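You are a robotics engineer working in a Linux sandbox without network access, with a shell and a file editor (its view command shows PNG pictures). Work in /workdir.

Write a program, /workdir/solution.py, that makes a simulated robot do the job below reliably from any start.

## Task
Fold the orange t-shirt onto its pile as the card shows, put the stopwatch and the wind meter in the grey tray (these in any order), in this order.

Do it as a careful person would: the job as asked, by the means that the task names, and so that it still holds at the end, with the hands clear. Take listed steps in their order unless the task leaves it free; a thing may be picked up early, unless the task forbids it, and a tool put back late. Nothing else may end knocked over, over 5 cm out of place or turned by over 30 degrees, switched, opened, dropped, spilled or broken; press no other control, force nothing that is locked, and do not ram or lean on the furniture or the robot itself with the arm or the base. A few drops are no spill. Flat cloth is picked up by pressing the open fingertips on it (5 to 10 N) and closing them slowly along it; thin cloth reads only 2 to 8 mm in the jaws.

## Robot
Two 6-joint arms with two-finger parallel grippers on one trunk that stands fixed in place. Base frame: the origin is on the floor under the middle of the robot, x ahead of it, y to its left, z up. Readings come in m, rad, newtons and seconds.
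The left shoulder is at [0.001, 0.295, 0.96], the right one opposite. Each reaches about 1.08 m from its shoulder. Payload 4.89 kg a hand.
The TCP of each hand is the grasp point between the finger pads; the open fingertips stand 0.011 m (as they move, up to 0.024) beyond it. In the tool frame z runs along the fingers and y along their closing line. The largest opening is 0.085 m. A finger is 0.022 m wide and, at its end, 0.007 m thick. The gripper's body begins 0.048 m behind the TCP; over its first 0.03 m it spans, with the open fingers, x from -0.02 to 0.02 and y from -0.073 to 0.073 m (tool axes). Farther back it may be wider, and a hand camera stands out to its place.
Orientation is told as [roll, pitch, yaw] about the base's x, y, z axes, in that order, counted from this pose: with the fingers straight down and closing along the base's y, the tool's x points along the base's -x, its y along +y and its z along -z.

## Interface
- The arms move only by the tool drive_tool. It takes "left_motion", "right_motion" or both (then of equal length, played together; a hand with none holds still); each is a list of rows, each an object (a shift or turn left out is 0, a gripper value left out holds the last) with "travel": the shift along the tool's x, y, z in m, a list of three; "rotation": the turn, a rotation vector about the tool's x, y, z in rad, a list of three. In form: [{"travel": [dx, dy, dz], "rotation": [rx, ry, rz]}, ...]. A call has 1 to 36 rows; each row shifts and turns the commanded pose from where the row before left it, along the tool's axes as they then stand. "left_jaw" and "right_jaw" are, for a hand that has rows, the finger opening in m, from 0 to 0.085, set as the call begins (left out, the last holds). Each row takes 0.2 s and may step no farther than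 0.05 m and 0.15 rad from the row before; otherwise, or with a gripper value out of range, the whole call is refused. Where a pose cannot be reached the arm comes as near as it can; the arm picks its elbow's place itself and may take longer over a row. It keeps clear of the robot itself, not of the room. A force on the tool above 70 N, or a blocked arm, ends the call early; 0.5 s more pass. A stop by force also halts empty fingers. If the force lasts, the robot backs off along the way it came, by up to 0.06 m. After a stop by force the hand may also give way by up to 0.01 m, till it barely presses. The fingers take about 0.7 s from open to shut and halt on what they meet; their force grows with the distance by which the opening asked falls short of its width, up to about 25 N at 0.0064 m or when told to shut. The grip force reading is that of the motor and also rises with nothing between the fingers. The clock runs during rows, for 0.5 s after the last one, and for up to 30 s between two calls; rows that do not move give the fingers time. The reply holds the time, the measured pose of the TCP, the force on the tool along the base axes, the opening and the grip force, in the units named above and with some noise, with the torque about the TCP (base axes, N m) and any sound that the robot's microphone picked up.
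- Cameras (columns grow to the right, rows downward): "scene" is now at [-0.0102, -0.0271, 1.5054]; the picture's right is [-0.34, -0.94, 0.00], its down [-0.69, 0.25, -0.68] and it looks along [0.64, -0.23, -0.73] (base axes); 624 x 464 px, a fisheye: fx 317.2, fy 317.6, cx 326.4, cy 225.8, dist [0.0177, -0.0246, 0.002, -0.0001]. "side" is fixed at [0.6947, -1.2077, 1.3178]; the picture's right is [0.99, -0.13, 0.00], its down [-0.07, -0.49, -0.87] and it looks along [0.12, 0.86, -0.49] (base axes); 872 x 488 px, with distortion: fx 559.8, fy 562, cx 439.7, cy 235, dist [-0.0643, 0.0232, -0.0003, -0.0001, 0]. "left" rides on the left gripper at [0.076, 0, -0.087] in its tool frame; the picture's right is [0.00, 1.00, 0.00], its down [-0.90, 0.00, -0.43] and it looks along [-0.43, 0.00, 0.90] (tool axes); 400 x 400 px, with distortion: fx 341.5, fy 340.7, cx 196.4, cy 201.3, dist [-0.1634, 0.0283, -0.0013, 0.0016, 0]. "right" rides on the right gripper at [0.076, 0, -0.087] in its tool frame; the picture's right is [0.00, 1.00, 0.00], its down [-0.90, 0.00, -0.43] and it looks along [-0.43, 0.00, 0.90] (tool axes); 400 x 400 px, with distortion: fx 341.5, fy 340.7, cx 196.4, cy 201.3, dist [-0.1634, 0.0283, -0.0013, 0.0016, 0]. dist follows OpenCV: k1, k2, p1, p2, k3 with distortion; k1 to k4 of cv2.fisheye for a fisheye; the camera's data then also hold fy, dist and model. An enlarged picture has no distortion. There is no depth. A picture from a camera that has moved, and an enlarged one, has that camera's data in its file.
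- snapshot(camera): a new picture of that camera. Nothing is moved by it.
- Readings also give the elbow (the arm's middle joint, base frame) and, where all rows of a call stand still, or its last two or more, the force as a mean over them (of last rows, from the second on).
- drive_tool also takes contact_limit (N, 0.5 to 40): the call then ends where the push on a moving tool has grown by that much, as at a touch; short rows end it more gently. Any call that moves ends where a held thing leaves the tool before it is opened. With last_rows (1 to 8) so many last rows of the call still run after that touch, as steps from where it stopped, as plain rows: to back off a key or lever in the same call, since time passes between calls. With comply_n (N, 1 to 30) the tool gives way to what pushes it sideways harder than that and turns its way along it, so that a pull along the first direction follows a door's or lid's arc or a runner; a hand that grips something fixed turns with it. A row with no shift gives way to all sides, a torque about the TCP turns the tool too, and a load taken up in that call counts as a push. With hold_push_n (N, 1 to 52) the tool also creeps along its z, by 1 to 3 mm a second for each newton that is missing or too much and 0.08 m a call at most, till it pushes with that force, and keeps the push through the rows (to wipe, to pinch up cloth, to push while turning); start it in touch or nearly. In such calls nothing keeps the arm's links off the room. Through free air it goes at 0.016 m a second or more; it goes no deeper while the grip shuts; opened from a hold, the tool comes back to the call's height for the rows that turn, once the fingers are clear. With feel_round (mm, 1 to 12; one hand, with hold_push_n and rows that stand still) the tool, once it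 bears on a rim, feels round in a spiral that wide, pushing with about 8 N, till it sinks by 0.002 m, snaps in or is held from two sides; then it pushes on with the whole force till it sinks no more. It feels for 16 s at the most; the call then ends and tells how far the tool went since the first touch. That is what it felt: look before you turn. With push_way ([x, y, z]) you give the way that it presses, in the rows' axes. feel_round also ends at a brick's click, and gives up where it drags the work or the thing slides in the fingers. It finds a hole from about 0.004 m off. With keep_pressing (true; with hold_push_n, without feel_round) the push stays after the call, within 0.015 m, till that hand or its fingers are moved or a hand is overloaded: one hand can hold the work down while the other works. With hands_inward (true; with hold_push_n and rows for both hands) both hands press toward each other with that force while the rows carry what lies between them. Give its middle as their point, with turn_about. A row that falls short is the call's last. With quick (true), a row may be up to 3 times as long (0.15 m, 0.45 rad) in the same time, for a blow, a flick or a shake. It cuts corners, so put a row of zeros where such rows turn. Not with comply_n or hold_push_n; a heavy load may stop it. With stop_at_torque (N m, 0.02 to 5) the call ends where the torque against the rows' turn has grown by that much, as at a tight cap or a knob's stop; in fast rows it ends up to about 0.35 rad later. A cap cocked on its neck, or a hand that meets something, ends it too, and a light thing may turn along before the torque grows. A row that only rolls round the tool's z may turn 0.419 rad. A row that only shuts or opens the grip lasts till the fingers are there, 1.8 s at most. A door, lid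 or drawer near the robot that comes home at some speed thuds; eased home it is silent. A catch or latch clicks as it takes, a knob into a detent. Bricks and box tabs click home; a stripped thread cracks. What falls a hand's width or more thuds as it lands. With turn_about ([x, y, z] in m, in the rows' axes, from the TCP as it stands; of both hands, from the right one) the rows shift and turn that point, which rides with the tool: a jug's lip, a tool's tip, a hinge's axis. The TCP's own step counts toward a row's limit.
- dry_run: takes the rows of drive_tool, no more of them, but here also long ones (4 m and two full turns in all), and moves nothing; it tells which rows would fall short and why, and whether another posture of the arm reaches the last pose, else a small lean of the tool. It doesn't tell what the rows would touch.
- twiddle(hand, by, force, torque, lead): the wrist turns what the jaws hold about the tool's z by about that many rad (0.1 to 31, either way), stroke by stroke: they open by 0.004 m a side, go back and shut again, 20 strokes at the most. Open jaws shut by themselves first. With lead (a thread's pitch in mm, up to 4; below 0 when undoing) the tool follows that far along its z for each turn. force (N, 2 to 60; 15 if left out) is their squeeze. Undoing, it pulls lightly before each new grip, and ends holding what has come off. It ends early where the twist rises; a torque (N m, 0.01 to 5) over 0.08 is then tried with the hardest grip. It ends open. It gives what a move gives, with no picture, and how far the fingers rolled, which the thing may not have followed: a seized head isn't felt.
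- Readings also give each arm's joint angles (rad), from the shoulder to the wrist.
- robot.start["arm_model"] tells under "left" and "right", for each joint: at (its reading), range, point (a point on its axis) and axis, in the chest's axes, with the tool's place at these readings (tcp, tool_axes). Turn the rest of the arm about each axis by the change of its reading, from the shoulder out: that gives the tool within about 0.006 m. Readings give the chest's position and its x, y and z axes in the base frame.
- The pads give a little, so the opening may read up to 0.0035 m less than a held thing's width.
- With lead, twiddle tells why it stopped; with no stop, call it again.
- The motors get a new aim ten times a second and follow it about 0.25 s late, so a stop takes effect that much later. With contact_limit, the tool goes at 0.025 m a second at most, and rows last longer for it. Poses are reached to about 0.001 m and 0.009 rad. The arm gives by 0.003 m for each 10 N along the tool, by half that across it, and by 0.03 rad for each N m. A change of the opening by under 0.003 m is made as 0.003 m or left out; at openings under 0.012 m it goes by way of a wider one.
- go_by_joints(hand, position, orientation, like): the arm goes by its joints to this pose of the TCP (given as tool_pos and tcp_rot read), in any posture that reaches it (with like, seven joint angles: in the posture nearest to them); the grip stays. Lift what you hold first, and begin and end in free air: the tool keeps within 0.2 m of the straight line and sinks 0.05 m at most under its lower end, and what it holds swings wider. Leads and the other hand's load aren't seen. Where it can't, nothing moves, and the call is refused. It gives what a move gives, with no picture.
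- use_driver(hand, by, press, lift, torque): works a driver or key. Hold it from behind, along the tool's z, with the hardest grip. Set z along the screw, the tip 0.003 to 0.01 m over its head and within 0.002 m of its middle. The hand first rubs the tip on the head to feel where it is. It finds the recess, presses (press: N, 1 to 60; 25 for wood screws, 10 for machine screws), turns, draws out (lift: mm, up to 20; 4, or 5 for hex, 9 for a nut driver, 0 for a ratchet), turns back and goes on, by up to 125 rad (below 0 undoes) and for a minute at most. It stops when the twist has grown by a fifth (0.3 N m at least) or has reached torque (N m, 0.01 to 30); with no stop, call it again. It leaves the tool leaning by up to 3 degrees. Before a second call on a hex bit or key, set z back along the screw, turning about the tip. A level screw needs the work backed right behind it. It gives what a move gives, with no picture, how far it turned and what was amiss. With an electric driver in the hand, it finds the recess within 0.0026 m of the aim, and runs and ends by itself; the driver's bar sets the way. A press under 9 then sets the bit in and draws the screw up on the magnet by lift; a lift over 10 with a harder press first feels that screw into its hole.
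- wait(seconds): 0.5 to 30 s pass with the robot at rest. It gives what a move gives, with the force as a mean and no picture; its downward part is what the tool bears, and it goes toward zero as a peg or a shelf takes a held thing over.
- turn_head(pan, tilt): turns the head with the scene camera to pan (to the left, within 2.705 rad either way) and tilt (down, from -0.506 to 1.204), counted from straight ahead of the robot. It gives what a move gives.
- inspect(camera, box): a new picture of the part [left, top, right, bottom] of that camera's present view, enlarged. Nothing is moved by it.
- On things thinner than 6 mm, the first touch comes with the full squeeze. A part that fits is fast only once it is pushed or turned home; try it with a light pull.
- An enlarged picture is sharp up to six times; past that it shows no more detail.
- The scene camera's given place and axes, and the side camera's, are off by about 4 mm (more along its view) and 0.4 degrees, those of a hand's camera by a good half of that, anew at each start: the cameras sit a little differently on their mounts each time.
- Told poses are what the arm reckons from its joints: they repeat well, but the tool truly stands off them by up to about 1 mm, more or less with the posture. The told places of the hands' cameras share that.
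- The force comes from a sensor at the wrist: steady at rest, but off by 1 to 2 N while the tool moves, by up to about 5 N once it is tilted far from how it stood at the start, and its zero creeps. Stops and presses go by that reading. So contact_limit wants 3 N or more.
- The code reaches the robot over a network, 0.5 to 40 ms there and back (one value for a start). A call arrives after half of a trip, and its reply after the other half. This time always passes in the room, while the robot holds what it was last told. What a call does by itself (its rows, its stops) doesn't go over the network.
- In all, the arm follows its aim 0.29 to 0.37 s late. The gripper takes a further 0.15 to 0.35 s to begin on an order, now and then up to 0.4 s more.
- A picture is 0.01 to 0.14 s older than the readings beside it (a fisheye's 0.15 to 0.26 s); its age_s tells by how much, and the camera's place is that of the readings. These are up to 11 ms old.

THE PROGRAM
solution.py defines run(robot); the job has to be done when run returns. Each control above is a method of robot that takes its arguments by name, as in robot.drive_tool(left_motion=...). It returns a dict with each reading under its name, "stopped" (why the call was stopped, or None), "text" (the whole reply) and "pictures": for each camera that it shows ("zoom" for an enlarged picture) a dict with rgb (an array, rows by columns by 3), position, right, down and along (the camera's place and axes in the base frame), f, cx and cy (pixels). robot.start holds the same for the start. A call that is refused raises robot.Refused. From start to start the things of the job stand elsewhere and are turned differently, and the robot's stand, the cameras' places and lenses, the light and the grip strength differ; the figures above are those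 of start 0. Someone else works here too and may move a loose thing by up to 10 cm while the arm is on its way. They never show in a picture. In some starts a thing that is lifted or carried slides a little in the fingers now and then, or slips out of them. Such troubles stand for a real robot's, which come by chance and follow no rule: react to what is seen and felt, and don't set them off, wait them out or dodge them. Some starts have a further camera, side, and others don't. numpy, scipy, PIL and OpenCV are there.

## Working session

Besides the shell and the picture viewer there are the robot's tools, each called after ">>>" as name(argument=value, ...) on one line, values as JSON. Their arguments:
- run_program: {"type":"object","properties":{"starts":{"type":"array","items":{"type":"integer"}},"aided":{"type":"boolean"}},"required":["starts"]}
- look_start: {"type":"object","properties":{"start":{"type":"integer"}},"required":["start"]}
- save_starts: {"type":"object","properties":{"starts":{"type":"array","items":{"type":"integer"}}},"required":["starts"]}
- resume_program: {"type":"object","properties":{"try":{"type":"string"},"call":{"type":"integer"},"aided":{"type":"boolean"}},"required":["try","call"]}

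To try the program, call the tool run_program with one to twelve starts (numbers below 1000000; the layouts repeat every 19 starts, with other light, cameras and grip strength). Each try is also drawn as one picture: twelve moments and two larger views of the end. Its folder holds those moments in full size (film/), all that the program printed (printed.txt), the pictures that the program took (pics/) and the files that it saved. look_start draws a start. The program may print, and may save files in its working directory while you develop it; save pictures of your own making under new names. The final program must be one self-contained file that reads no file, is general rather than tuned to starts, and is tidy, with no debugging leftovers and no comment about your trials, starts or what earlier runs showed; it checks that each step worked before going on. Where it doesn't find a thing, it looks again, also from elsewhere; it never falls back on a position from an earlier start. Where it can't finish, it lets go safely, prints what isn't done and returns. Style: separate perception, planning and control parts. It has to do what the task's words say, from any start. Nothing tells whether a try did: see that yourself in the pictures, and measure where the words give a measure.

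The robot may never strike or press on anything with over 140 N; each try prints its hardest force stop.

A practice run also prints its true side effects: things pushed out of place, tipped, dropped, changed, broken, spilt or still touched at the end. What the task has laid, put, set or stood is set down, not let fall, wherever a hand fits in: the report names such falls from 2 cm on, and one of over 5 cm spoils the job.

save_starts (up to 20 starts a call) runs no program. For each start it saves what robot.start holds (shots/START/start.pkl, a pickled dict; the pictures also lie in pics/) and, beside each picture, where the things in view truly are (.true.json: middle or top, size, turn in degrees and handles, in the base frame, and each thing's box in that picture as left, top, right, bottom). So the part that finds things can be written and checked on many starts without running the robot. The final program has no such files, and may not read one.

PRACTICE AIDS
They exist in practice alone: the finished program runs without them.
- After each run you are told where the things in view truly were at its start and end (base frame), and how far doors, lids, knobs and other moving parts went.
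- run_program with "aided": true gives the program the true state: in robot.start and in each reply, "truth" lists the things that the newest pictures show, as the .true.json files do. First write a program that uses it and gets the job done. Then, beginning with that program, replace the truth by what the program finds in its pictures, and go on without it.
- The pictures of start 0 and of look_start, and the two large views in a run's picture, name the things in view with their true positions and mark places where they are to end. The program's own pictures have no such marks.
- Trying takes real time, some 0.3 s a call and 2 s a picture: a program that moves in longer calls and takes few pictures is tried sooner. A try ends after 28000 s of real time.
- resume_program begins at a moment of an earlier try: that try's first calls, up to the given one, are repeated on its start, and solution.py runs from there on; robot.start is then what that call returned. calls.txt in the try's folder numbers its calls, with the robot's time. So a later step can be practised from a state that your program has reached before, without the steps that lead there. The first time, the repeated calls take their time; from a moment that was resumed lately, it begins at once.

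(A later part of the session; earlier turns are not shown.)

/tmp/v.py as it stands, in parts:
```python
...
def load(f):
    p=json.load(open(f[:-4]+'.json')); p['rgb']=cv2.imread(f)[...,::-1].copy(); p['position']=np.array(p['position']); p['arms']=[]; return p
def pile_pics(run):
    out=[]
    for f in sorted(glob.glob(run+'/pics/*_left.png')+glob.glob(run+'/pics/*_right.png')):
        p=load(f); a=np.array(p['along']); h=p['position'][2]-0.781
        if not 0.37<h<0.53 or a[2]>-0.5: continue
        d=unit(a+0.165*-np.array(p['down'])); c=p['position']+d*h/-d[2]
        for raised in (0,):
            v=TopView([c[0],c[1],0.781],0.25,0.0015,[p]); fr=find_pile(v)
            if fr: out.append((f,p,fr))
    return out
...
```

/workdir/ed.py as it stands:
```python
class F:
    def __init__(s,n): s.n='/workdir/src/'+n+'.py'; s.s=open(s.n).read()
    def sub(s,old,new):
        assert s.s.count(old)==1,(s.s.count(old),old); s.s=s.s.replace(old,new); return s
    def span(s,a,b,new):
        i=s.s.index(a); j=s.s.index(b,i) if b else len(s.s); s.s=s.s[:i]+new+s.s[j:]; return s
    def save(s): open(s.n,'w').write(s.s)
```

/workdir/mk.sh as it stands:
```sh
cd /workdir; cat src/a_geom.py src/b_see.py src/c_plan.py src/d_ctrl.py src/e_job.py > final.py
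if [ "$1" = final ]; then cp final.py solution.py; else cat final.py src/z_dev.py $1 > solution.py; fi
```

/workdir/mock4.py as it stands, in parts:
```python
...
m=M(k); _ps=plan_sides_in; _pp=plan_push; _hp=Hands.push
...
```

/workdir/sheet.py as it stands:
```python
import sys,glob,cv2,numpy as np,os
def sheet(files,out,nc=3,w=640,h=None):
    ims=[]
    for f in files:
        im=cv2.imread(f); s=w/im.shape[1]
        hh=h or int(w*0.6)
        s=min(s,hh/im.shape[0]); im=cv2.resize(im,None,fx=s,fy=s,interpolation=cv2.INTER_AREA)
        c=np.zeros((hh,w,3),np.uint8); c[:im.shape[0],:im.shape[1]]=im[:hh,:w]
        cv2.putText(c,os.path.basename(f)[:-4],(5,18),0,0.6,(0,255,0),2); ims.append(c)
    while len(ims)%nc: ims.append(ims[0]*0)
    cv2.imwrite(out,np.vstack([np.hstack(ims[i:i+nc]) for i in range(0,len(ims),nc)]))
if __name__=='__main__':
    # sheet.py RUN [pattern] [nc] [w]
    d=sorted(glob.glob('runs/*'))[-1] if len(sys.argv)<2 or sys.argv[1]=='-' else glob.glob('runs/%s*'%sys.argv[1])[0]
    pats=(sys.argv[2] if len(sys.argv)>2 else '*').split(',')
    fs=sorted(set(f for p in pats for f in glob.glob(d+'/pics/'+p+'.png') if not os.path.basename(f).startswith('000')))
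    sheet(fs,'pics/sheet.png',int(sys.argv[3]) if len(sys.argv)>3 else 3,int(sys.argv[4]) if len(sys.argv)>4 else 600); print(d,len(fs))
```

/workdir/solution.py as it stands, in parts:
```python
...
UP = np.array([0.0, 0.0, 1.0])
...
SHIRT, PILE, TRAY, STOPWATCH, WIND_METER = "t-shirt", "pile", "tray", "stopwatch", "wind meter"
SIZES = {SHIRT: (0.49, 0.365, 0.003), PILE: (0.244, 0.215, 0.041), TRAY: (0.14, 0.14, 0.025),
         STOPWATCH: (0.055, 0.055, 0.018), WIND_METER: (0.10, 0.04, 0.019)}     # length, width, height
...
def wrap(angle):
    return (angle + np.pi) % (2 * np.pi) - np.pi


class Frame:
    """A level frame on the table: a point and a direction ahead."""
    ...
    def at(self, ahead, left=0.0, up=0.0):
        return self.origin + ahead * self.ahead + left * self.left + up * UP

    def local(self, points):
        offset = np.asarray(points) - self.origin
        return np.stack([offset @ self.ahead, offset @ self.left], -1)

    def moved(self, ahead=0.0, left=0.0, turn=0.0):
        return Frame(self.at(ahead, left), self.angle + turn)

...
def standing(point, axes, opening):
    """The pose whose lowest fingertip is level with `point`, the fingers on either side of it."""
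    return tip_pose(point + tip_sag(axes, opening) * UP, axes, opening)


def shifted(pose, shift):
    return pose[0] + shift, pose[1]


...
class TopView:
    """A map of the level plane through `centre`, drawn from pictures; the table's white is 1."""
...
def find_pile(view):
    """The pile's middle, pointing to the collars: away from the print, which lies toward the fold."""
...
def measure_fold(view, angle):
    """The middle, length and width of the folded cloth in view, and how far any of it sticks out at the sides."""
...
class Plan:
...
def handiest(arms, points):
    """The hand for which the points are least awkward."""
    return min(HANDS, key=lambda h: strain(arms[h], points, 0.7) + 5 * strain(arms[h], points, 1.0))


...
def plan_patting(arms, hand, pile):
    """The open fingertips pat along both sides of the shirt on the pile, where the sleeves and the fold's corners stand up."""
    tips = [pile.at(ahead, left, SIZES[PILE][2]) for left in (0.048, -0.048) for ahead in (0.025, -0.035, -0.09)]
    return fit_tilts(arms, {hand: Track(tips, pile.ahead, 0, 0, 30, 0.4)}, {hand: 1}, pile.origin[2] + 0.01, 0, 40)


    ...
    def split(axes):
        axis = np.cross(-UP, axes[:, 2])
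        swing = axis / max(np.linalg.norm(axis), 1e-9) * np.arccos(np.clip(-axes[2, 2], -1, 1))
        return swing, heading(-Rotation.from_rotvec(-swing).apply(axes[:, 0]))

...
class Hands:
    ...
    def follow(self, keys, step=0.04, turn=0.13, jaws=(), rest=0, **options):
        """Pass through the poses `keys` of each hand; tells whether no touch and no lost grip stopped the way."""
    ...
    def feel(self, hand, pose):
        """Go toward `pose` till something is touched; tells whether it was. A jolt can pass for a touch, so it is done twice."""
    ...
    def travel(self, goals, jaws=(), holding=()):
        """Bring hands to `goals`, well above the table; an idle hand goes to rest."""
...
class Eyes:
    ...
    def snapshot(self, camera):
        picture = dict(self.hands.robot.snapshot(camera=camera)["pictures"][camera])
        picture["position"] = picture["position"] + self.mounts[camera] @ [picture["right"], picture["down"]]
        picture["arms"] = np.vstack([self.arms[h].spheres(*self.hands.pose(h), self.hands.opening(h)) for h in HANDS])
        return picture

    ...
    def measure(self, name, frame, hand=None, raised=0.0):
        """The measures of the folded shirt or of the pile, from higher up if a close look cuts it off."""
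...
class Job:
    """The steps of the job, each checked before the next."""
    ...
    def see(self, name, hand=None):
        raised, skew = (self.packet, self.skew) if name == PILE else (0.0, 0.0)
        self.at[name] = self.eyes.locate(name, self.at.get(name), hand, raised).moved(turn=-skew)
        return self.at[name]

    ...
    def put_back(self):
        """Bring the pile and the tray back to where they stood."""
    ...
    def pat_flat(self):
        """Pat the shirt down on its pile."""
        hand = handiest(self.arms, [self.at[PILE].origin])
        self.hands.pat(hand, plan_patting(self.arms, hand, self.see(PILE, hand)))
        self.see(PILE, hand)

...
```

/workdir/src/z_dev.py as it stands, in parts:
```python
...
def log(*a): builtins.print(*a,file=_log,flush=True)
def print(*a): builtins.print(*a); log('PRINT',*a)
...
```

View /workdir/runs/043_start328/film.png

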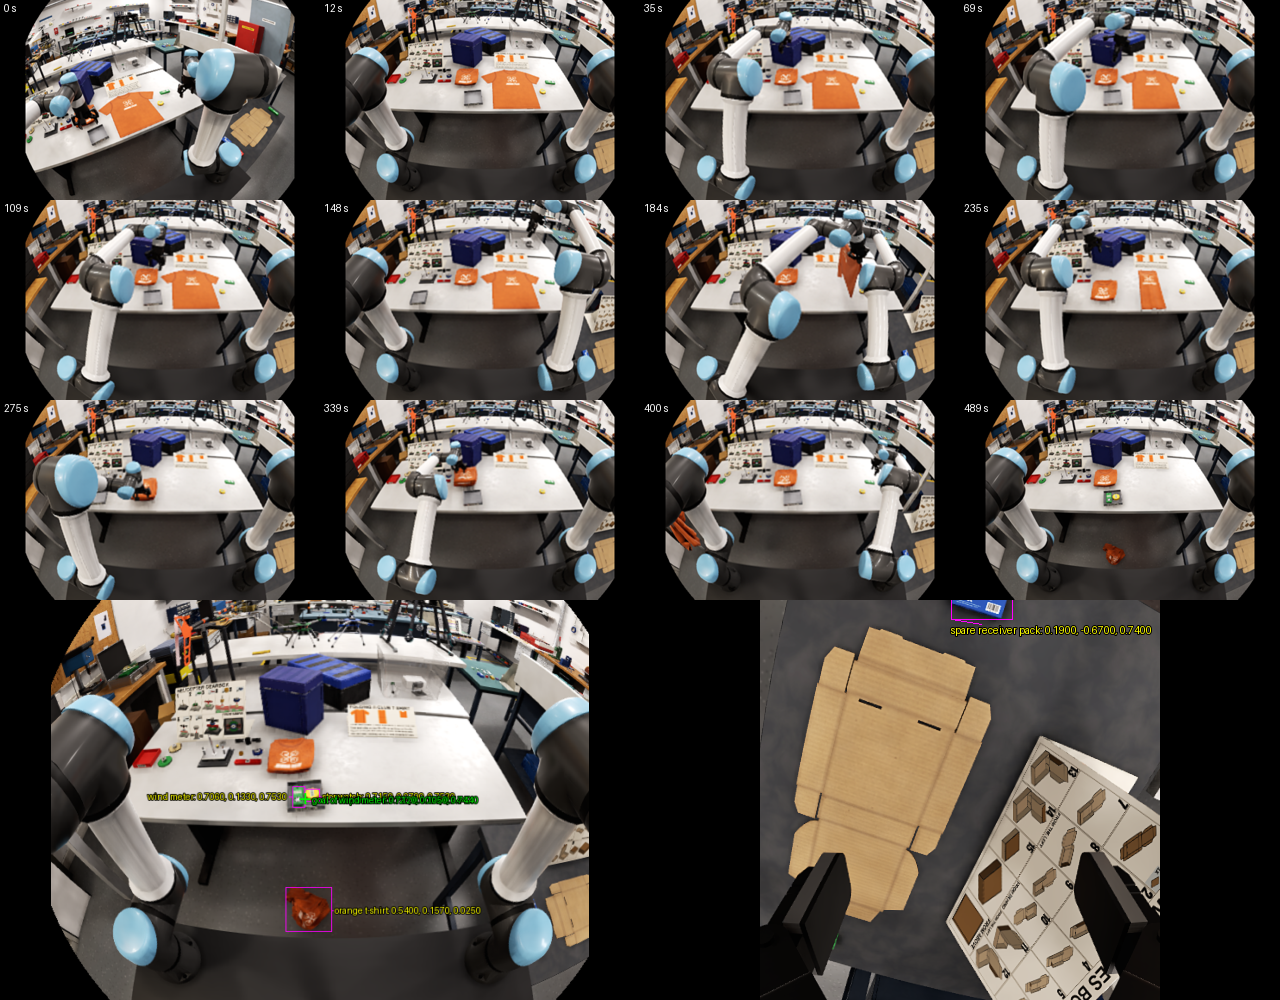

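```bash
cd /workdir && export OMP_NUM_THREADS=1 && python3 - <<'E'
from sheet import sheet
d='runs/043_start328/'
sheet([d+'pics/135_left.png',d+'pics/165_left.png',d+'pics/168_right.png',d+'film/09_339s.png',d+'film/10_400s.png',d+'pics/209_left.png'],'/tmp/s.png',3,520,440)
E
sed -n 135,185p runs/043_start328/calls.txt | tr '\n' ';'; echo; echo; sed -n 104,135p runs/043_start326/calls.txt | tr '\n' ';'
```

```text
135 386.3 s drive_tool;136 387.8 s drive_tool;137 387.9 s snapshot;138 396.8 s drive_tool;139 396.8 s snapshot;140 400.3 s drive_tool;141 400.3 s snapshot;142 401.7 s drive_tool;143 403.6 s drive_tool;144 405.3 s drive_tool;145 409.0 s drive_tool;146 412.7 s drive_tool;147 415.2 s drive_tool;148 415.2 s snapshot;149 416.4 s drive_tool;150 419.1 s drive_tool;151 420.2 s drive_tool;152 421.5 s drive_tool;153 422.6 s drive_tool;154 425.9 s drive_tool;155 425.9 s snapshot;156 432.6 s drive_tool;157 432.6 s snapshot;158 438.0 s drive_tool;159 438.0 s snapshot;160 443.6 s drive_tool;161 443.6 s snapshot;162 445.5 s drive_tool;163 447.6 s drive_tool;164 450.0 s drive_tool;165 453.7 s drive_tool;166 457.4 s drive_tool;167 457.4 s snapshot;168 458.6 s drive_tool;169 461.1 s drive_tool;170 462.2 s drive_tool;171 463.5 s drive_tool;172 464.8 s drive_tool;173 472.4 s drive_tool;174 472.4 s snapshot;175 479.2 s drive_tool;176 479.2 s snapshot;177 482.7 s drive_tool;178 482.7 s snapshot;179 489.1 s drive_tool;

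104 315.6 s drive_tool;105 318.9 s drive_tool;106 318.9 s snapshot;107 325.5 s drive_tool;108 325.5 s snapshot;109 329.4 s drive_tool;110 330.4 s drive_tool;111 332.6 s drive_tool;112 333.8 s drive_tool;113 335.8 s drive_tool;114 337.0 s drive_tool;115 339.1 s drive_tool;116 340.4 s drive_tool;117 341.6 s drive_tool;118 342.9 s drive_tool;119 345.2 s drive_tool;120 346.4 s drive_tool;121 347.8 s drive_tool;122 349.5 s drive_tool;123 351.8 s drive_tool;124 353.0 s drive_tool;125 354.3 s drive_tool;126 355.5 s drive_tool;127 357.8 s drive_tool;128 359.1 s drive_tool;129 360.4 s drive_tool;130 361.6 s drive_tool;131 363.9 s drive_tool;132 365.1 s drive_tool;133 366.4 s drive_tool;134 369.7 s drive_tool;135 369.7 s snapshot;
```

View /tmp/s.png

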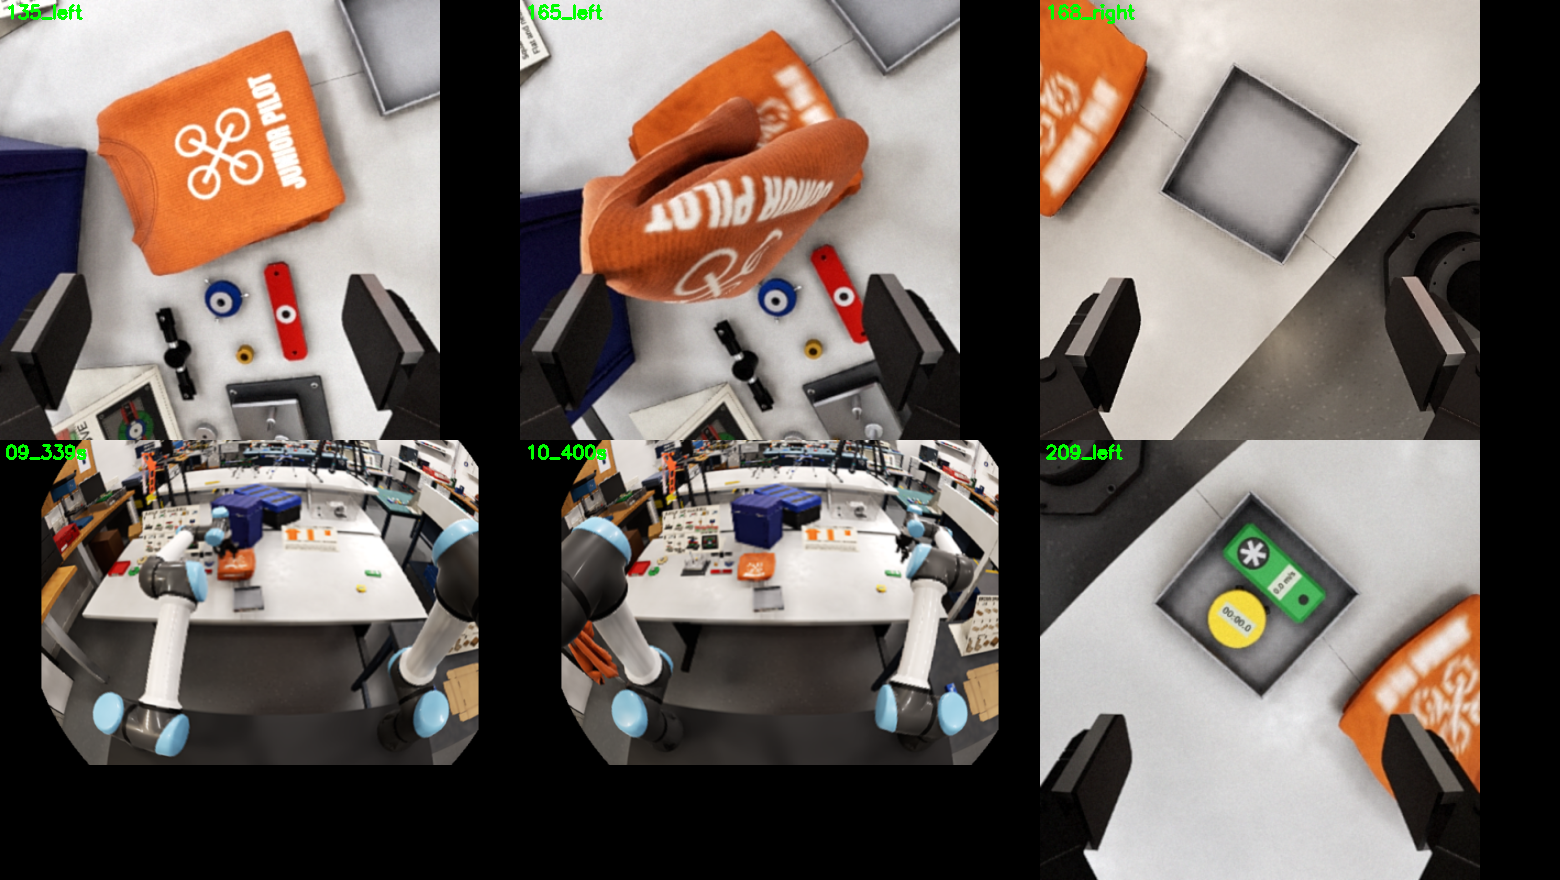

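```bash
cd /workdir && export OMP_NUM_THREADS=1 && for r in runs/040_start209 runs/040_start207 runs/040_start146; do echo == $r; grep "<pat " $r/log.txt | sed 's/|r .*//; s/r=[0-9]* //' | cut -c1-135 | grep feel; grep TRUE $r/log.txt | tail -2 | cut -c1-30; done; cat exp/e18.py 2>/dev/null | head -30; ls -t exp | head
```

```text
== runs/040_start209
feel<pat t=372.7 |l [0.974, 0.267, 0.812] F[-0.9, -0.1, 3.0] op 0.0604 g 0 [('stopped', "stopped in row 8 (left hand): the force on the
feel<pat t=374.0 |l [0.974, 0.267, 0.811] F[-0.6, -0.2, 3.5] op 0.0604 g 0 [('stopped', "stopped in row 3 (left hand): the force on the
feel<pat t=378.7 |l [0.915, 0.257, 0.813] F[-0.3, 0.1, 3.1] op 0.0604 g 0 [('stopped', "stopped in row 8 (left hand): the force on the 
feel<pat t=380.0 |l [0.915, 0.257, 0.812] F[-0.3, -0.7, 4.5] op 0.0604 g 1 [('stopped', "stopped in row 3 (left hand): the force on the
feel<pat t=384.6 |l [0.86, 0.248, 0.811] F[-0.5, -0.5, 3.5] op 0.0604 g 0 [('stopped', "stopped in row 7 (left hand): the force on the 
feel<pat t=385.9 |l [0.86, 0.249, 0.81] F[-0.5, -0.4, 4.5] op 0.0608 g 1 [('stopped', "stopped in row 2 (left hand): the force on the t
feel<pat t=391.5 |l [0.988, 0.172, 0.812] F[0.0, -0.4, 3.5] op 0.0604 g 0 [('stopped', "stopped in row 8 (left hand): the force on the 
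feel<pat t=392.9 |l [0.988, 0.172, 0.811] F[-0.3, -0.1, 4.3] op 0.0604 g 1 [('stopped', "stopped in row 3 (left hand): the force on the
feel<pat t=397.5 |l [0.93, 0.162, 0.812] F[-0.5, -0.2, 3.2] op 0.0604 g 0 [('stopped', "stopped in row 7 (left hand): the force on the 
feel<pat t=398.9 |l [0.93, 0.162, 0.812] F[-1.0, -0.4, 4.2] op 0.0600 g 1 [('stopped', "stopped in row 3 (left hand): the force on the 
feel<pat t=403.5 |l [0.875, 0.153, 0.81] F[-0.5, -0.3, 3.0] op 0.0600 g 1 [('stopped', "stopped in row 8 (left hand): the force on the 
feel<pat t=404.7 |l [0.875, 0.154, 0.81] F[-0.7, -0.6, 3.6] op 0.0600 g 1 [('stopped', "stopped in row 2 (left hand): the force on the 
TRUE  top 0.041 [-4.  5.] [[92
TRUE  top 0.034 [-4.  5.] [[93
== runs/040_start207
feel<pat t=371.3 |l [0.979, 0.136, 0.813] F[-0.1, 0.2, 1.3] op 0.0600 g 1 [('stopped', "stopped in row 8 (left hand): the force on the 
feel<pat t=372.6 |l [0.978, 0.136, 0.812] F[0.0, 0.6, 3.2] op 0.0600 g 1 [('stopped', "stopped in row 3 (left hand): the force on the t
feel<pat t=377.3 |l [0.918, 0.133, 0.811] F[-0.6, 0.4, 2.7] op 0.0605 g 0 [('stopped', "stopped in row 7 (left hand): the force on the 
feel<pat t=378.5 |l [0.918, 0.133, 0.811] F[0.1, 0.2, 2.7] op 0.0605 g 0 [('stopped', "stopped in row 2 (left hand): the force on the t
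feel<pat t=383.3 |l [0.862, 0.129, 0.81] F[-1.4, 0.1, 2.2] op 0.0600 g 0 [('stopped', "stopped in row 8 (left hand): the force on the t
feel<pat t=384.5 |l [0.862, 0.13, 0.809] F[-0.8, -0.2, 2.9] op 0.0600 g 1 [('stopped', "stopped in row 2 (left hand): the force on the 
feel<pat t=389.9 |l [0.981, 0.04, 0.813] F[-0.8, -0.1, 2.1] op 0.0600 g 1 [('stopped', "stopped in row 8 (left hand): the force on the 
feel<pat t=391.3 |l [0.981, 0.04, 0.813] F[-0.8, -0.3, 3.1] op 0.0600 g 0 [('stopped', "stopped in row 3 (left hand): the force on the 
feel<pat t=396.0 |l [0.922, 0.036, 0.811] F[-0.7, -0.1, 2.2] op 0.0600 g 0 [('stopped', "stopped in row 8 (left hand): the force on the
feel<pat t=397.2 |l [0.922, 0.036, 0.811] F[-0.8, -0.4, 2.9] op 0.0600 g 1 [('stopped', "stopped in row 2 (left hand): the force on the
feel<pat t=401.9 |l [0.867, 0.034, 0.811] F[-0.8, 0.2, 2.5] op 0.0600 g 1 [('stopped', "stopped in row 8 (left hand): the force on the 
feel<pat t=403.1 |l [0.867, 0.034, 0.81] F[-1.2, -0.4, 3.6] op 0.0605 g 0 [('stopped', "stopped in row 2 (left hand): the force on the 
TRUE  top 0.040 [-5.  0.] [[85
TRUE  top 0.033 [-5.  1.] [[90
== runs/040_start146
feel<pat t=519.5 |l [0.508, 0.899, 0.81] F[-0.6, -0.4, 3.7] op 0.0600 g 0 [('stopped', "stopped in row 8 (left hand): the force on the 
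feel<pat t=520.7 |l [0.508, 0.899, 0.81] F[-0.4, 0.0, 4.2] op 0.0600 g 0 [('stopped', "stopped in row 3 (left hand): the force on the t
feel<pat t=525.2 |l [0.467, 0.855, 0.813] F[-0.4, 0.0, 3.6] op 0.0600 g 0 [('stopped', "stopped in row 8 (left hand): the force on the 
feel<pat t=526.4 |l [0.467, 0.855, 0.812] F[-0.7, -0.2, 4.2] op 0.0600 g 1 [('stopped', "stopped in row 3 (left hand): the force on the
feel<pat t=531.0 |l [0.43, 0.815, 0.809] F[0.5, -0.7, 4.1] op 0.0600 g 0 [('stopped', "stopped in row 8 (left hand): the force on the t
feel<pat t=532.2 |l [0.43, 0.815, 0.808] F[1.1, -0.3, 5.2] op 0.0604 g 1 [('stopped', "stopped in row 2 (left hand): the force on the t
feel<pat t=537.3 |l [0.579, 0.834, 0.81] F[-0.1, -0.9, 3.6] op 0.0600 g 0 [('stopped', "stopped in row 8 (left hand): the force on the 
feel<pat t=538.5 |l [0.579, 0.834, 0.81] F[-0.5, -0.7, 4.9] op 0.0600 g 1 [('stopped', "stopped in row 3 (left hand): the force on the 
feel<pat t=543.1 |l [0.538, 0.79, 0.81] F[-0.6, -0.1, 3.4] op 0.0600 g 0 [('stopped', "stopped in row 8 (left hand): the force on the t
feel<pat t=544.3 |l [0.539, 0.79, 0.809] F[-0.8, -0.7, 5.1] op 0.0600 g 0 [('stopped', "stopped in row 3 (left hand): the force on the 
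feel<pat t=548.9 |l [0.502, 0.75, 0.81] F[-0.2, -0.2, 3.7] op 0.0600 g 0 [('stopped', "stopped in row 8 (left hand): the force on the t
feel<pat t=550.1 |l [0.501, 0.75, 0.81] F[0.1, -0.2, 4.2] op 0.0604 g 1 [('stopped', "stopped in row 3 (left hand): the force on the to
TRUE  top 0.039 [ 3. -4.] [[86
TRUE  top 0.033 [ 4. -4.] [[87

_AM={'left': {'at': [0.39078, 0.26529, 0.0, 1.55264, 1.81846, 1.57132, 0.38991], 'range': [[-2.96706, 2.96706], [-1.65806, 1.95477], [0.0, 0.0], [0.03491, 2.86234], [-1.15192, 4.76475], [-2.96706, 2.96706], [-3.05433, 3.05433]], 'point': [[0.06, 0.42, 0.0], [0.0074, 0.2924, 0.0], [0.0074, 0.2924, 0.0], [0.1604, 0.3711, 0.4101], [0.5118, 0.2263, 0.3142], [0.4635, 0.1089, 0.3142], [0.556, 0.0708, 0.2142]], 'axis': [[0.0, 0.0, -1.0], [0.3809, 0.9246, 0.0], [0.0, 0.0, 0.0], [0.3809, 0.9246, 0.0], [-0.3809, -0.9246, 0.0], [0.9246, -0.3809, 0.0004], [-0.0005, -0.0003, 1.0]], 'slides': [False, False, False, False, False, False, False], 'tcp': [0.556, 0.0709, 0.0722], 'tool_axes': [[-1.0, 0.0008, -0.0005], [0.0008, 1.0, 0.0003], [0.0005, 0.0003, -1.0]]}, 'right': {'at': [-0.48642, -0.09442, 0.0, 2.05792, 1.96454, 1.57149, -0.48712], 'range': [[-2.96706, 2.96706], [-1.65806, 1.95477], [0.0, 0.0], [0.03491, 2.86234], [-1.15192, 4.76475], [-2.96706, 2.96706], [-3.05433, 3.05433]], 'point': [[0.06, -0.42, 0.0], [0.1245, -0.298, 0.0], [0.1245, -0.298, 0.0], [0.0279, -0.3951, 0.4231], [0.348, -0.5644, 0.2731], [0.4074, -0.4521, 0.2731], [0.4958, -0.4989, 0.1732]], 'axis': [[0.0, 0.0, 1.0], [0.4674, 0.884, 0.0], [0.0, 0.0, 0.0], [0.4674, 0.884, 0.0], [-0.4674, -0.884, 0.0], [-0.884, 0.4674, -0.001], [0.0005, -0.001, -1.0]], 'slides': [False, False, False, False, False, False, False], 'tcp': [0.4959, -0.4991, 0.0311], 'tool_axes': [[-1.0, -0.0008, -0.0005],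 [-0.0008, 1.0, -0.001], [0.0005, -0.001, -1.0]]}}
_i=Hands.__init__
def init(self,robot):
    robot.start['arm_model']=_AM
    _i(self,robot); self.table=0.74
Hands.__init__=init
def stereo(job,tag,hand='left'):
    H,E=job.hands,job.eyes; pile=job.at[PILE]; pics=[]
    top=pile.at(0,0,0.06); arm=H.arms[hand]
    _,pose=view_pose(arm,arm.solve(*H.pose(hand)),top,0.33,pile.angle+np.radians([0,90,180,270]))
    H.travel({hand:shifted(pose,-0.04*pose[1][:,1])})
    for d in (-0.04,0,0.04):
        H.follow({hand:[shifted(pose,d*pose[1][:,1])]},rest=2); pics.append(E.snapshot(hand))
    pickle.dump((pics,pile.origin,pile.angle),open('st_%s.pkl'%tag,'wb')); t=_T.get('cloth'); log('STEREO',tag,t and round(t['top_z']-0.781,3))

U=Frame([0.0924, -0.0916, 0.74],0.7854); _U.append(U)
def do(self):
    H,E=self.hands,self.eyes
    E.mounts['left']+=[-0.0011,0.0025]
    self.at={PILE:U.moved(0.694,0.225,np.radians(85)),TRAY:U.moved(0.693,0.789),WIND_METER:U.moved(0.818,0.933,1.55),STOPWATCH:U.moved(0.715,0.936)}
    self.packet=0.017
    stereo(self,'laid')
    E.survey(); self.free(())
    view=E.map; u,v=np.moveaxis(U.local(view.points),-1,0)
    self.table_top|=(u>0.6)&(u<1.08)&(v>-0.2)&(v<0.52)
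    p=Hands.push; n=[0]
    def push(s,hand,plan):
        p(s,hand,plan); n[0]+=1
    Hands.push=push
e19.py
e18.py
head.py
e17.py
e16.py
e15.py
e14.py
e13.py
e12.py
e11.py
```

```bash
cd /workdir && export OMP_NUM_THREADS=1 && cp solution.py old/final1/solution.py && head -8 exp/e18.py | grep -v "^def stereo" | head -7 > exp/e20.py && cat >> exp/e20.py <<'E'
U=Frame([0.0,-0.23,0.74],0); _U.append(U)
def top(job,tag):
    job.hands.robot.snapshot(camera='scene'); t=_T.get('cloth'); log('TOP',tag,t and round(t['top_z']-0.781,4), t and np.round(t['centre'],3).tolist())
def do(self):
    H,E=self.hands,self.eyes; hand='left'
    E.map=TopView([0.55,0,0.745],1.35,0.005,[])
    self.at={PILE:U.moved(0.965,0.41,0)}; self.packet=0.017
    plan=plan_patting(self.arms,hand,self.see(PILE,hand)); top(self,'start')
    poses=[standing(*key,0.06) for key in zip(plan.tips[hand],plan.axes[hand])]
    H.travel({hand:shifted(poses[0],0.06*UP)},{hand:0.06})
    for h in (0.023,0.019,0.016):
        for pose in poses:
            H.follow({hand:[shifted(pose,z*UP) for z in (0.06,0.035)]})
            H.follow({hand:[shifted(pose,h*UP)]},0.005,rest=2,contact_limit=4)
            H.follow({hand:[shifted(pose,0.06*UP)]},0.02)
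        top(self,h)
    for k,pose in enumerate(poses):
        H.follow({hand:[shifted(pose,z*UP) for z in (0.06,0.035)]})
        H.feel(hand,pose)
        H.follow({hand:[shifted(pose,0.06*UP)]},0.02); top(self,'feel%d'%k)
    self.see(PILE,hand)
Job.do=do
E
cut -c1-120 exp/e20.py | head -12; sh mk.sh exp/e20.py; python3 -c "import ast;ast.parse(open('solution.py').read())"
```

```text
_AM={'left': {'at': [0.39078, 0.26529, 0.0, 1.55264, 1.81846, 1.57132, 0.38991], 'range': [[-2.96706, 2.96706], [-1.6580
_i=Hands.__init__
def init(self,robot):
    robot.start['arm_model']=_AM
    _i(self,robot); self.table=0.74
Hands.__init__=init
U=Frame([0.0,-0.23,0.74],0); _U.append(U)
def top(job,tag):
    job.hands.robot.snapshot(camera='scene'); t=_T.get('cloth'); log('TOP',tag,t and round(t['top_z']-0.781,4), t and np
def do(self):
    H,E=self.hands,self.eyes; hand='left'
```

>>> resume_program(try="043_start328", call=107, aided=true)

```text
start 328: the program ran to its end; ended at 462 s after 93 calls; force stops 0; side effects: none; picture: runs/044_start328/film.png
truly, at the start (base frame, m): orange t-shirt middle [0.869, -0.23, 0.742], its own corners (two of the hem, then the upper outer ends) [[0.609, -0.047, 0.742], [0.609, -0.412, 0.743], [0.996, -0.504, 0.743], [0.996, 0.045, 0.743]], the middle of its top edge [1.093, -0.23, 0.742], 100% lying open; stopwatch middle [0.789, -0.478, 0.749], turned 99.0 degrees; grey tray top [0.712, 0.105, 0.744], turned -83.0 degrees; wind meter middle [0.916, -0.598, 0.749], turned 175.0 degrees; open day tray middle [0.712, 0.105, 0.752], turned -83.0 degrees; spare receiver pack middle [0.19, -0.67, 0.74], turned 5.0 degrees
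truly, at the end (base frame, m): orange t-shirt middle [0.949, 0.186, 0.794], its own corners (two of the hem, then the upper outer ends) [[1.044, 0.232, 0.792], [1.032, 0.174, 0.793], [0.997, 0.255, 0.802], [1.001, 0.2, 0.786]], the middle of its top edge [1.078, 0.195, 0.779], 27% lying open; stopwatch middle [0.789, -0.478, 0.749], turned 99.0 degrees; grey tray top [0.712, 0.105, 0.744], turned -83.0 degrees; wind meter middle [0.916, -0.598, 0.749], turned 175.0 degrees; folded orange t-shirt middle [0.956, 0.185, 0.771], turned -86.0 degrees; folded orange t-shirt middle [0.965, 0.191, 0.75], turned -89.0 degrees; bearing block middle [0.925, 0.385, 0.746], turned -90.0 degrees; swash plate middle [0.995, 0.355, 0.749], turned -90.0 degrees; blue tool box lid middle [1.273, 0.205, 1.01], turned to -0.0 degrees (shut 0.0, open 100.0); shaft collar middle [0.99, 0.435, 0.747], turned -90.0 degrees; rotor head middle [1.08, 0.42, 0.755], turned -90.0 degrees; open day tray middle [0.712, 0.105, 0.752], turned -83.0 degrees; blue tool box middle [1.281, 0.202, 0.855], turned 65.0 degrees; spare receiver pack middle [0.19, -0.67, 0.74], turned 5.0 degrees
truly, parts that move: blue tool box lid turns from 0 (shut) to 100 (open) degrees: -0 at the start, -0 to -0 on the way, -0 at the end
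```

```bash
cd /workdir; grep "TOP\|Trace\|Error" runs/044_start328/log.txt; grep "^do<run\|feel" runs/044_start328/log.txt | sed 's/|r .*//' | cut -c1-125 | awk 'NR%3==2 || /feel/' | head -40
```

```text
TOP start 0.039 [0.95, 0.187, 0.797]
TOP 0.023 0.034 [0.95, 0.187, 0.797]
TOP 0.019 0.033 [0.95, 0.187, 0.796]
TOP 0.016 0.032 [0.95, 0.187, 0.796]
TOP feel0 0.033 [0.95, 0.187, 0.795]
TOP feel1 0.033 [0.95, 0.187, 0.795]
TOP feel2 0.033 [0.95, 0.188, 0.795]
TOP feel3 0.033 [0.95, 0.187, 0.795]
TOP feel4 0.032 [0.95, 0.187, 0.795]
TOP feel5 0.031 [0.949, 0.186, 0.794]
do<run t=342.5 r=1086 |l [0.972, 0.233, 0.824] F[-0.2, 0.1, 0.5] op 0.0605 g 0 
do<run t=346.6 r=1111 |l [0.912, 0.226, 0.823] F[0.0, -0.3, 0.5] op 0.0605 g 0 
do<run t=350.7 r=1132 |l [0.857, 0.22, 0.824] F[-0.2, -0.2, 0.0] op 0.0605 g 0 
do<run t=355.4 r=1159 |l [0.982, 0.137, 0.825] F[-0.2, -0.1, 0.3] op 0.0605 g 0 
do<run t=359.4 r=1185 |l [0.922, 0.13, 0.824] F[0.0, -0.3, 0.7] op 0.0605 g 0 
do<run t=363.6 r=1212 |l [0.867, 0.124, 0.824] F[-0.1, -0.4, 0.6] op 0.0605 g 0 
do<run t=368.3 r=1241 |l [0.973, 0.233, 0.82] F[-0.1, 0.0, 0.9] op 0.0605 g 0 
do<run t=372.8 r=1268 |l [0.912, 0.226, 0.82] F[0.1, 0.1, 0.8] op 0.0605 g 0 
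do<run t=377.4 r=1292 |l [0.857, 0.22, 0.82] F[0.2, -0.2, 0.2] op 0.0605 g 0 
do<run t=382.3 r=1331 |l [0.982, 0.137, 0.82] F[0.0, 0.0, 1.0] op 0.0605 g 1 
do<run t=386.8 r=1373 |l [0.922, 0.131, 0.82] F[-0.2, -0.1, 0.6] op 0.0605 g 0 
do<run t=391.5 r=1420 |l [0.867, 0.124, 0.819] F[0.2, -0.6, 0.8] op 0.0605 g 0 
do<run t=396.4 r=1479 |l [0.972, 0.232, 0.817] F[0.3, 0.0, 1.3] op 0.0605 g 0 
do<run t=400.9 r=1511 |l [0.912, 0.226, 0.818] F[0.1, -0.3, 1.3] op 0.0605 g 1 
do<run t=405.4 r=1542 |l [0.857, 0.22, 0.816] F[0.1, 0.1, 0.8] op 0.0605 g 0 
do<run t=410.5 r=1581 |l [0.982, 0.137, 0.818] F[0.0, 0.1, 1.3] op 0.0605 g 0 
do<run t=415.0 r=1624 |l [0.922, 0.131, 0.817] F[0.5, -0.2, 1.0] op 0.0605 g 0 
do<run t=419.5 r=1674 |l [0.868, 0.124, 0.817] F[0.0, 0.0, 1.3] op 0.0605 g 0 
feel<do t=424.7 r=1716 |l [0.972, 0.232, 0.812] F[0.1, -0.2, 3.2] op 0.0605 g 0 [('stopped', "stopped in row 7 (left hand): t
feel<do t=426.1 r=1734 |l [0.973, 0.232, 0.811] F[-0.5, 0.3, 4.2] op 0.0605 g 0 [('stopped', "stopped in row 3 (left hand): t
TOP feel0 0.033 [0.95, 0.187, 0.795]
feel<do t=431.1 r=1775 |l [0.913, 0.226, 0.811] F[0.4, 0.0, 2.5] op 0.0605 g 1 [('stopped', "stopped in row 8 (left hand): th
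feel<do t=432.4 r=1793 |l [0.913, 0.226, 0.81] F[0.3, 0.1, 3.8] op 0.0605 g 1 [('stopped', "stopped in row 3 (left hand): the
TOP feel1 0.033 [0.95, 0.187, 0.795]
do<run t=435.1 r=1816 |l [0.857, 0.22, 0.837] F[0.0, -0.1, 0.1] op 0.0605 g 0 
feel<do t=437.3 r=1848 |l [0.857, 0.221, 0.811] F[-0.2, -0.8, 2.9] op 0.0605 g 0 [('stopped', "stopped in row 8 (left hand): 
feel<do t=438.5 r=1862 |l [0.857, 0.221, 0.81] F[-0.2, -0.1, 3.9] op 0.0605 g 1 [('stopped', "stopped in row 2 (left hand): t
do<run t=439.8 r=1871 |l [0.857, 0.22, 0.859] F[0.3, 0.0, 0.0] op 0.0600 g 0 
TOP feel2 0.033 [0.95, 0.188, 0.795]
feel<do t=443.8 r=1894 |l [0.982, 0.137, 0.812] F[0.5, -0.6, 2.7] op 0.0605 g 0 [('stopped', "stopped in row 8 (left hand): t
feel<do t=445.1 r=1907 |l [0.982, 0.138, 0.811] F[0.5, -0.7, 4.1] op 0.0605 g 1 [('stopped', "stopped in row 3 (left hand): t
TOP feel3 0.033 [0.95, 0.187, 0.795]
feel<do t=450.0 r=1939 |l [0.922, 0.13, 0.811] F[0.3, -0.4, 3.0] op 0.0605 g 1 [('stopped', "stopped in row 8 (left hand): th
feel<do t=451.2 r=1953 |l [0.922, 0.131, 0.81] F[-0.1, -0.9, 3.5] op 0.0605 g 1 [('stopped', "stopped in row 2 (left hand): t
TOP feel4 0.032 [0.95, 0.187, 0.795]
do<run t=453.8 r=1970 |l [0.868, 0.126, 0.837] F[0.6, -0.1, 0.4] op 0.0605 g 0 
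feel<do t=456.1 r=1996 |l [0.868, 0.125, 0.811] F[0.5, -0.6, 2.6] op 0.0605 g 1 [('stopped', "stopped in row 8 (left hand): t
feel<do t=457.5 r=2020 |l [0.868, 0.125, 0.81] F[0.1, -0.7, 4.3] op 0.0588 g 1 [('stopped', "stopped in row 3 (left hand): th
do<run t=458.8 r=2033 |l [0.867, 0.125, 0.859] F[0.4, 0.0, -0.4] op 0.0595 g 0 
TOP feel5 0.031 [0.949, 0.186, 0.794]
```

```bash
cd /workdir && export OMP_NUM_THREADS=1 OPENBLAS_NUM_THREADS=1 && PYTHONPATH=. python3 - <<'E'
from ed import F
f=F('c_plan')
f.sub("PILE_OUTLINE = 0.227 ","PAT_HEIGHT = 0.019               # above the pile; fingers that squeeze the layers against it may catch in the cloth\nPILE_OUTLINE = 0.227 ")
f.sub("tips = [pile.at(ahead, left, SIZES[PILE][2]) for left in (0.048","tips = [pile.at(ahead, left, SIZES[PILE][2] + PAT_HEIGHT) for left in (0.048")
f.save()
f=F('d_ctrl')
f.sub('''        self.travel({hand: shifted(poses[0], 0.06 * UP)}, {hand: opening})
        for pose in poses:
            self.follow({hand: [shifted(pose, height * UP) for height in (0.06, 0.035)]})
            self.feel(hand, pose)
            self.follow({hand: [shifted(pose, 0.06 * UP)]}, 0.02)
''','''        self.travel({hand: shifted(poses[0], 0.041 * UP)}, {hand: opening})
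        for pose in poses:
            self.follow({hand: [shifted(pose, height * UP) for height in (0.041, 0.016)]})
            self.follow({hand: [pose]}, 0.005, rest=2, contact_limit=4)
            self.follow({hand: [shifted(pose, 0.041 * UP)]}, 0.02)
''')
f.save()
f=F('e_job')
f.sub('''        self.undone.pop(0)
        self.put_back()
        self.pat_flat()
''','''        self.put_back()
        self.pat_flat()
        self.undone.pop(0)
''')
f.sub('''        self.packet, pile = 0.017, self.at[PILE]
        frame, length, width, excess = self.eyes.measure(PILE, pile, handiest(self.arms, [pile.origin]), self.packet)
        self.skew = np.clip(wrap(frame.angle - pile.angle), -0.1, 0.1)
''','''        self.packet = 0.017
        self.skew = np.clip(wrap(self.check_packet().angle - self.at[PILE].angle), -0.1, 0.1)

    def check_packet(self):
        """Make sure that the folded shirt lies tidily on the pile; gives its frame."""
        pile = self.at[PILE]
        frame, length, width, excess = self.eyes.measure(PILE, pile, handiest(self.arms, [pile.origin]), self.packet)
''')
f.sub('''{length:.2f} by {width:.2f} m")
''','''{length:.2f} by {width:.2f} m")
        return frame
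''')
f.sub('''self.see(PILE, hand)))
        self.see(PILE, hand)
''','''self.see(PILE, hand)))
        self.check_packet()
''')
f.save()
E
sh mk.sh; (SLIP=0.2 timeout 100 python3 mock4.py 0 > /tmp/mock_0.txt 2>&1; tail -1 /tmp/mock_0.txt | cut -c1-300; grep "WARN\|Trace\|PRINT" /tmp/m/0/log.txt | cut -c1-100; grep "<pat" /tmp/m/0/log.txt | cut -c1-80 | head -5)
cat > /tmp/v3.py <<'E'
import sys; exec(open('/tmp/v.py').read().split('ims=[]')[0])
for run in sys.argv[1:]:
    L=pile_pics(run); n=[int(os.path.basename(x[0])[:3]) for x in L]
    fs=sorted(glob.glob(run+'/pics/*_left.png')); N=[int(os.path.basename(f)[:3]) for f in fs]
    k=[i for i in range(len(N)-1) if N[i] in n and N[i]>125 and 24<N[i+1]-N[i]<36][0]
    a,b=load(fs[k]),load(fs[k+1]); fr=L[n.index(N[k])][2]
    fr=find_pile(TopView([*fr.origin[:2],0.798],0.22,0.0015,[a])); m=measure_fold(TopView([*fr.origin[:2],0.798],0.22,0.0015,[b]),fr.angle)
    print(run[-3:],N[k],N[k+1],m and ((np.abs(fr.local(m[0].origin))+(np.array(m[1:3])-SIZES[PILE][:2])/2).max().round(3),round(m[3],3)))
E
timeout 60 python3 /tmp/v3.py runs/043_start328 runs/042_start31[2357] runs/043_start32[034]; sh mk.sh final; diff old/final1/solution.py solution.py
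```

```text
WORLD 0 {'pile': ([0.973, 0.411, 1], [0.974, 0.411, 2]), 'tray': ([0.741, 0.351, -16], [0.741, 0.351, -16]), 'stopwatch': ([0.81, -0.224, 32], [0.739, 0.321, 121]), 'wind meter': ([0.798, -0.448, -162], [0.744, 0.381, 164])} t 401 cpu 72
PRINT WORLD 0 {'pile': ([0.973, 0.411, 1], [0.974, 0.411, 2]), 'tray': ([0.741, 0.351, -16], [0.741,
travel<pat t=248.4 r=51 |l [0.991, 0.227, 0.861] F[0.0, 0.0, 0.0] op 0.0600 g 0 
pat<pat_flat t=249.3 r=51 |l [0.991, 0.227, 0.836] F[0.0, 0.0, 0.0] op 0.0600 g 
pat<pat_flat t=251.0 r=51 |l [0.991, 0.227, 0.82] F[0.0, 0.0, 0.0] op 0.0600 g 0
pat<pat_flat t=252.1 r=51 |l [0.991, 0.227, 0.861] F[0.0, 0.0, 0.0] op 0.0600 g 
pat<pat_flat t=253.2 r=51 |l [0.93, 0.225, 0.836] F[0.0, 0.0, 0.0] op 0.0600 g 0
328 135 165 (np.float64(0.091), np.float64(0.014))
312 223 251 (np.float64(0.004), np.float64(0.01))
313 134 163 (np.float64(0.001), np.float64(0.009))
315 203 231 (np.float64(-0.001), np.float64(0.012))
317 211 239 (np.float64(0.002), np.float64(0.01))
320 135 164 (np.float64(0.002), np.float64(0.006))
323 144 173 (np.float64(0.001), np.float64(0.007))
324 134 163 (np.float64(-0.001), np.float64(0.007))
546a547
> PAT_HEIGHT = 0.019               # above the pile; fingers that squeeze the layers against it may catch in the cloth
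917c918
<     tips = [pile.at(ahead, left, SIZES[PILE][2]) for left in (0.048, -0.048) for ahead in (0.025, -0.035, -0.09)]
---
>     tips = [pile.at(ahead, left, SIZES[PILE][2] + PAT_HEIGHT) for left in (0.048, -0.048) for ahead in (0.025, -0.035, -0.09)]
1279c1280
<         self.travel({hand: shifted(poses[0], 0.06 * UP)}, {hand: opening})
---
>         self.travel({hand: shifted(poses[0], 0.041 * UP)}, {hand: opening})
1281,1283c1282,1284
<             self.follow({hand: [shifted(pose, height * UP) for height in (0.06, 0.035)]})
<             self.feel(hand, pose)
<             self.follow({hand: [shifted(pose, 0.06 * UP)]}, 0.02)
---
>             self.follow({hand: [shifted(pose, height * UP) for height in (0.041, 0.016)]})
>             self.follow({hand: [pose]}, 0.005, rest=2, contact_limit=4)
>             self.follow({hand: [shifted(pose, 0.041 * UP)]}, 0.02)
1470d1470
<         self.undone.pop(0)
1472a1473
>         self.undone.pop(0)
1593c1594,1599
<         self.packet, pile = 0.017, self.at[PILE]
---
>         self.packet = 0.017
>         self.skew = np.clip(wrap(self.check_packet().angle - self.at[PILE].angle), -0.1, 0.1)
> 
>     def check_packet(self):
>         """Make sure that the folded shirt lies tidily on the pile; gives its frame."""
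>         pile = self.at[PILE]
1595d1600
<         self.skew = np.clip(wrap(frame.angle - pile.angle), -0.1, 0.1)
1598a1604
>         return frame
1635c1641
<         self.see(PILE, hand)
---
>         self.check_packet()
```

```bash
cd /workdir && for r in runs/043_* runs/042_*; do echo "$r $(stat -c %y $r/pics/005_scene.png | cut -c12-19) $(stat -c %y $r/film.png | cut -c12-19)"; done; grep "<pat" runs/040_start209/log.txt | sed -n '1p;$p' | cut -c1-40; tail -2 runs/040_start209/log.txt | cut -c1-40; cp solution.py /tmp/final2.py; md5sum solution.py
```

```text
runs/043_start320 00:00:00 00:00:00
runs/043_start321 00:00:00 00:00:00
runs/043_start322 00:00:00 00:00:00
runs/043_start323 00:00:00 00:00:00
runs/043_start324 00:00:00 00:00:00
runs/043_start325 00:00:00 00:00:00
runs/043_start326 00:00:00 00:00:00
runs/043_start327 00:00:00 00:00:00
runs/043_start328 00:00:00 00:00:00
runs/043_start329 00:00:00 00:00:00
runs/042_start310 00:00:00 00:00:00
runs/042_start311 00:00:00 00:00:00
runs/042_start312 00:00:00 00:00:00
runs/042_start313 00:00:00 00:00:00
runs/042_start314 00:00:00 00:00:00
runs/042_start315 00:00:00 00:00:00
runs/042_start316 00:00:00 00:00:00
runs/042_start317 00:00:00 00:00:00
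runs/042_start318 00:00:00 00:00:00
runs/042_start319 00:00:00 00:00:00
travel<pat t=369.4 r=2039 |l [0.974, 0.2
pat<pat_flat t=405.9 r=2490 |l [0.875, 0
travel<rest t=584.2 r=2782 |l [0.211, 0.
END
7d224886684695af1c2214b6ffdf34fa  solution.py
```

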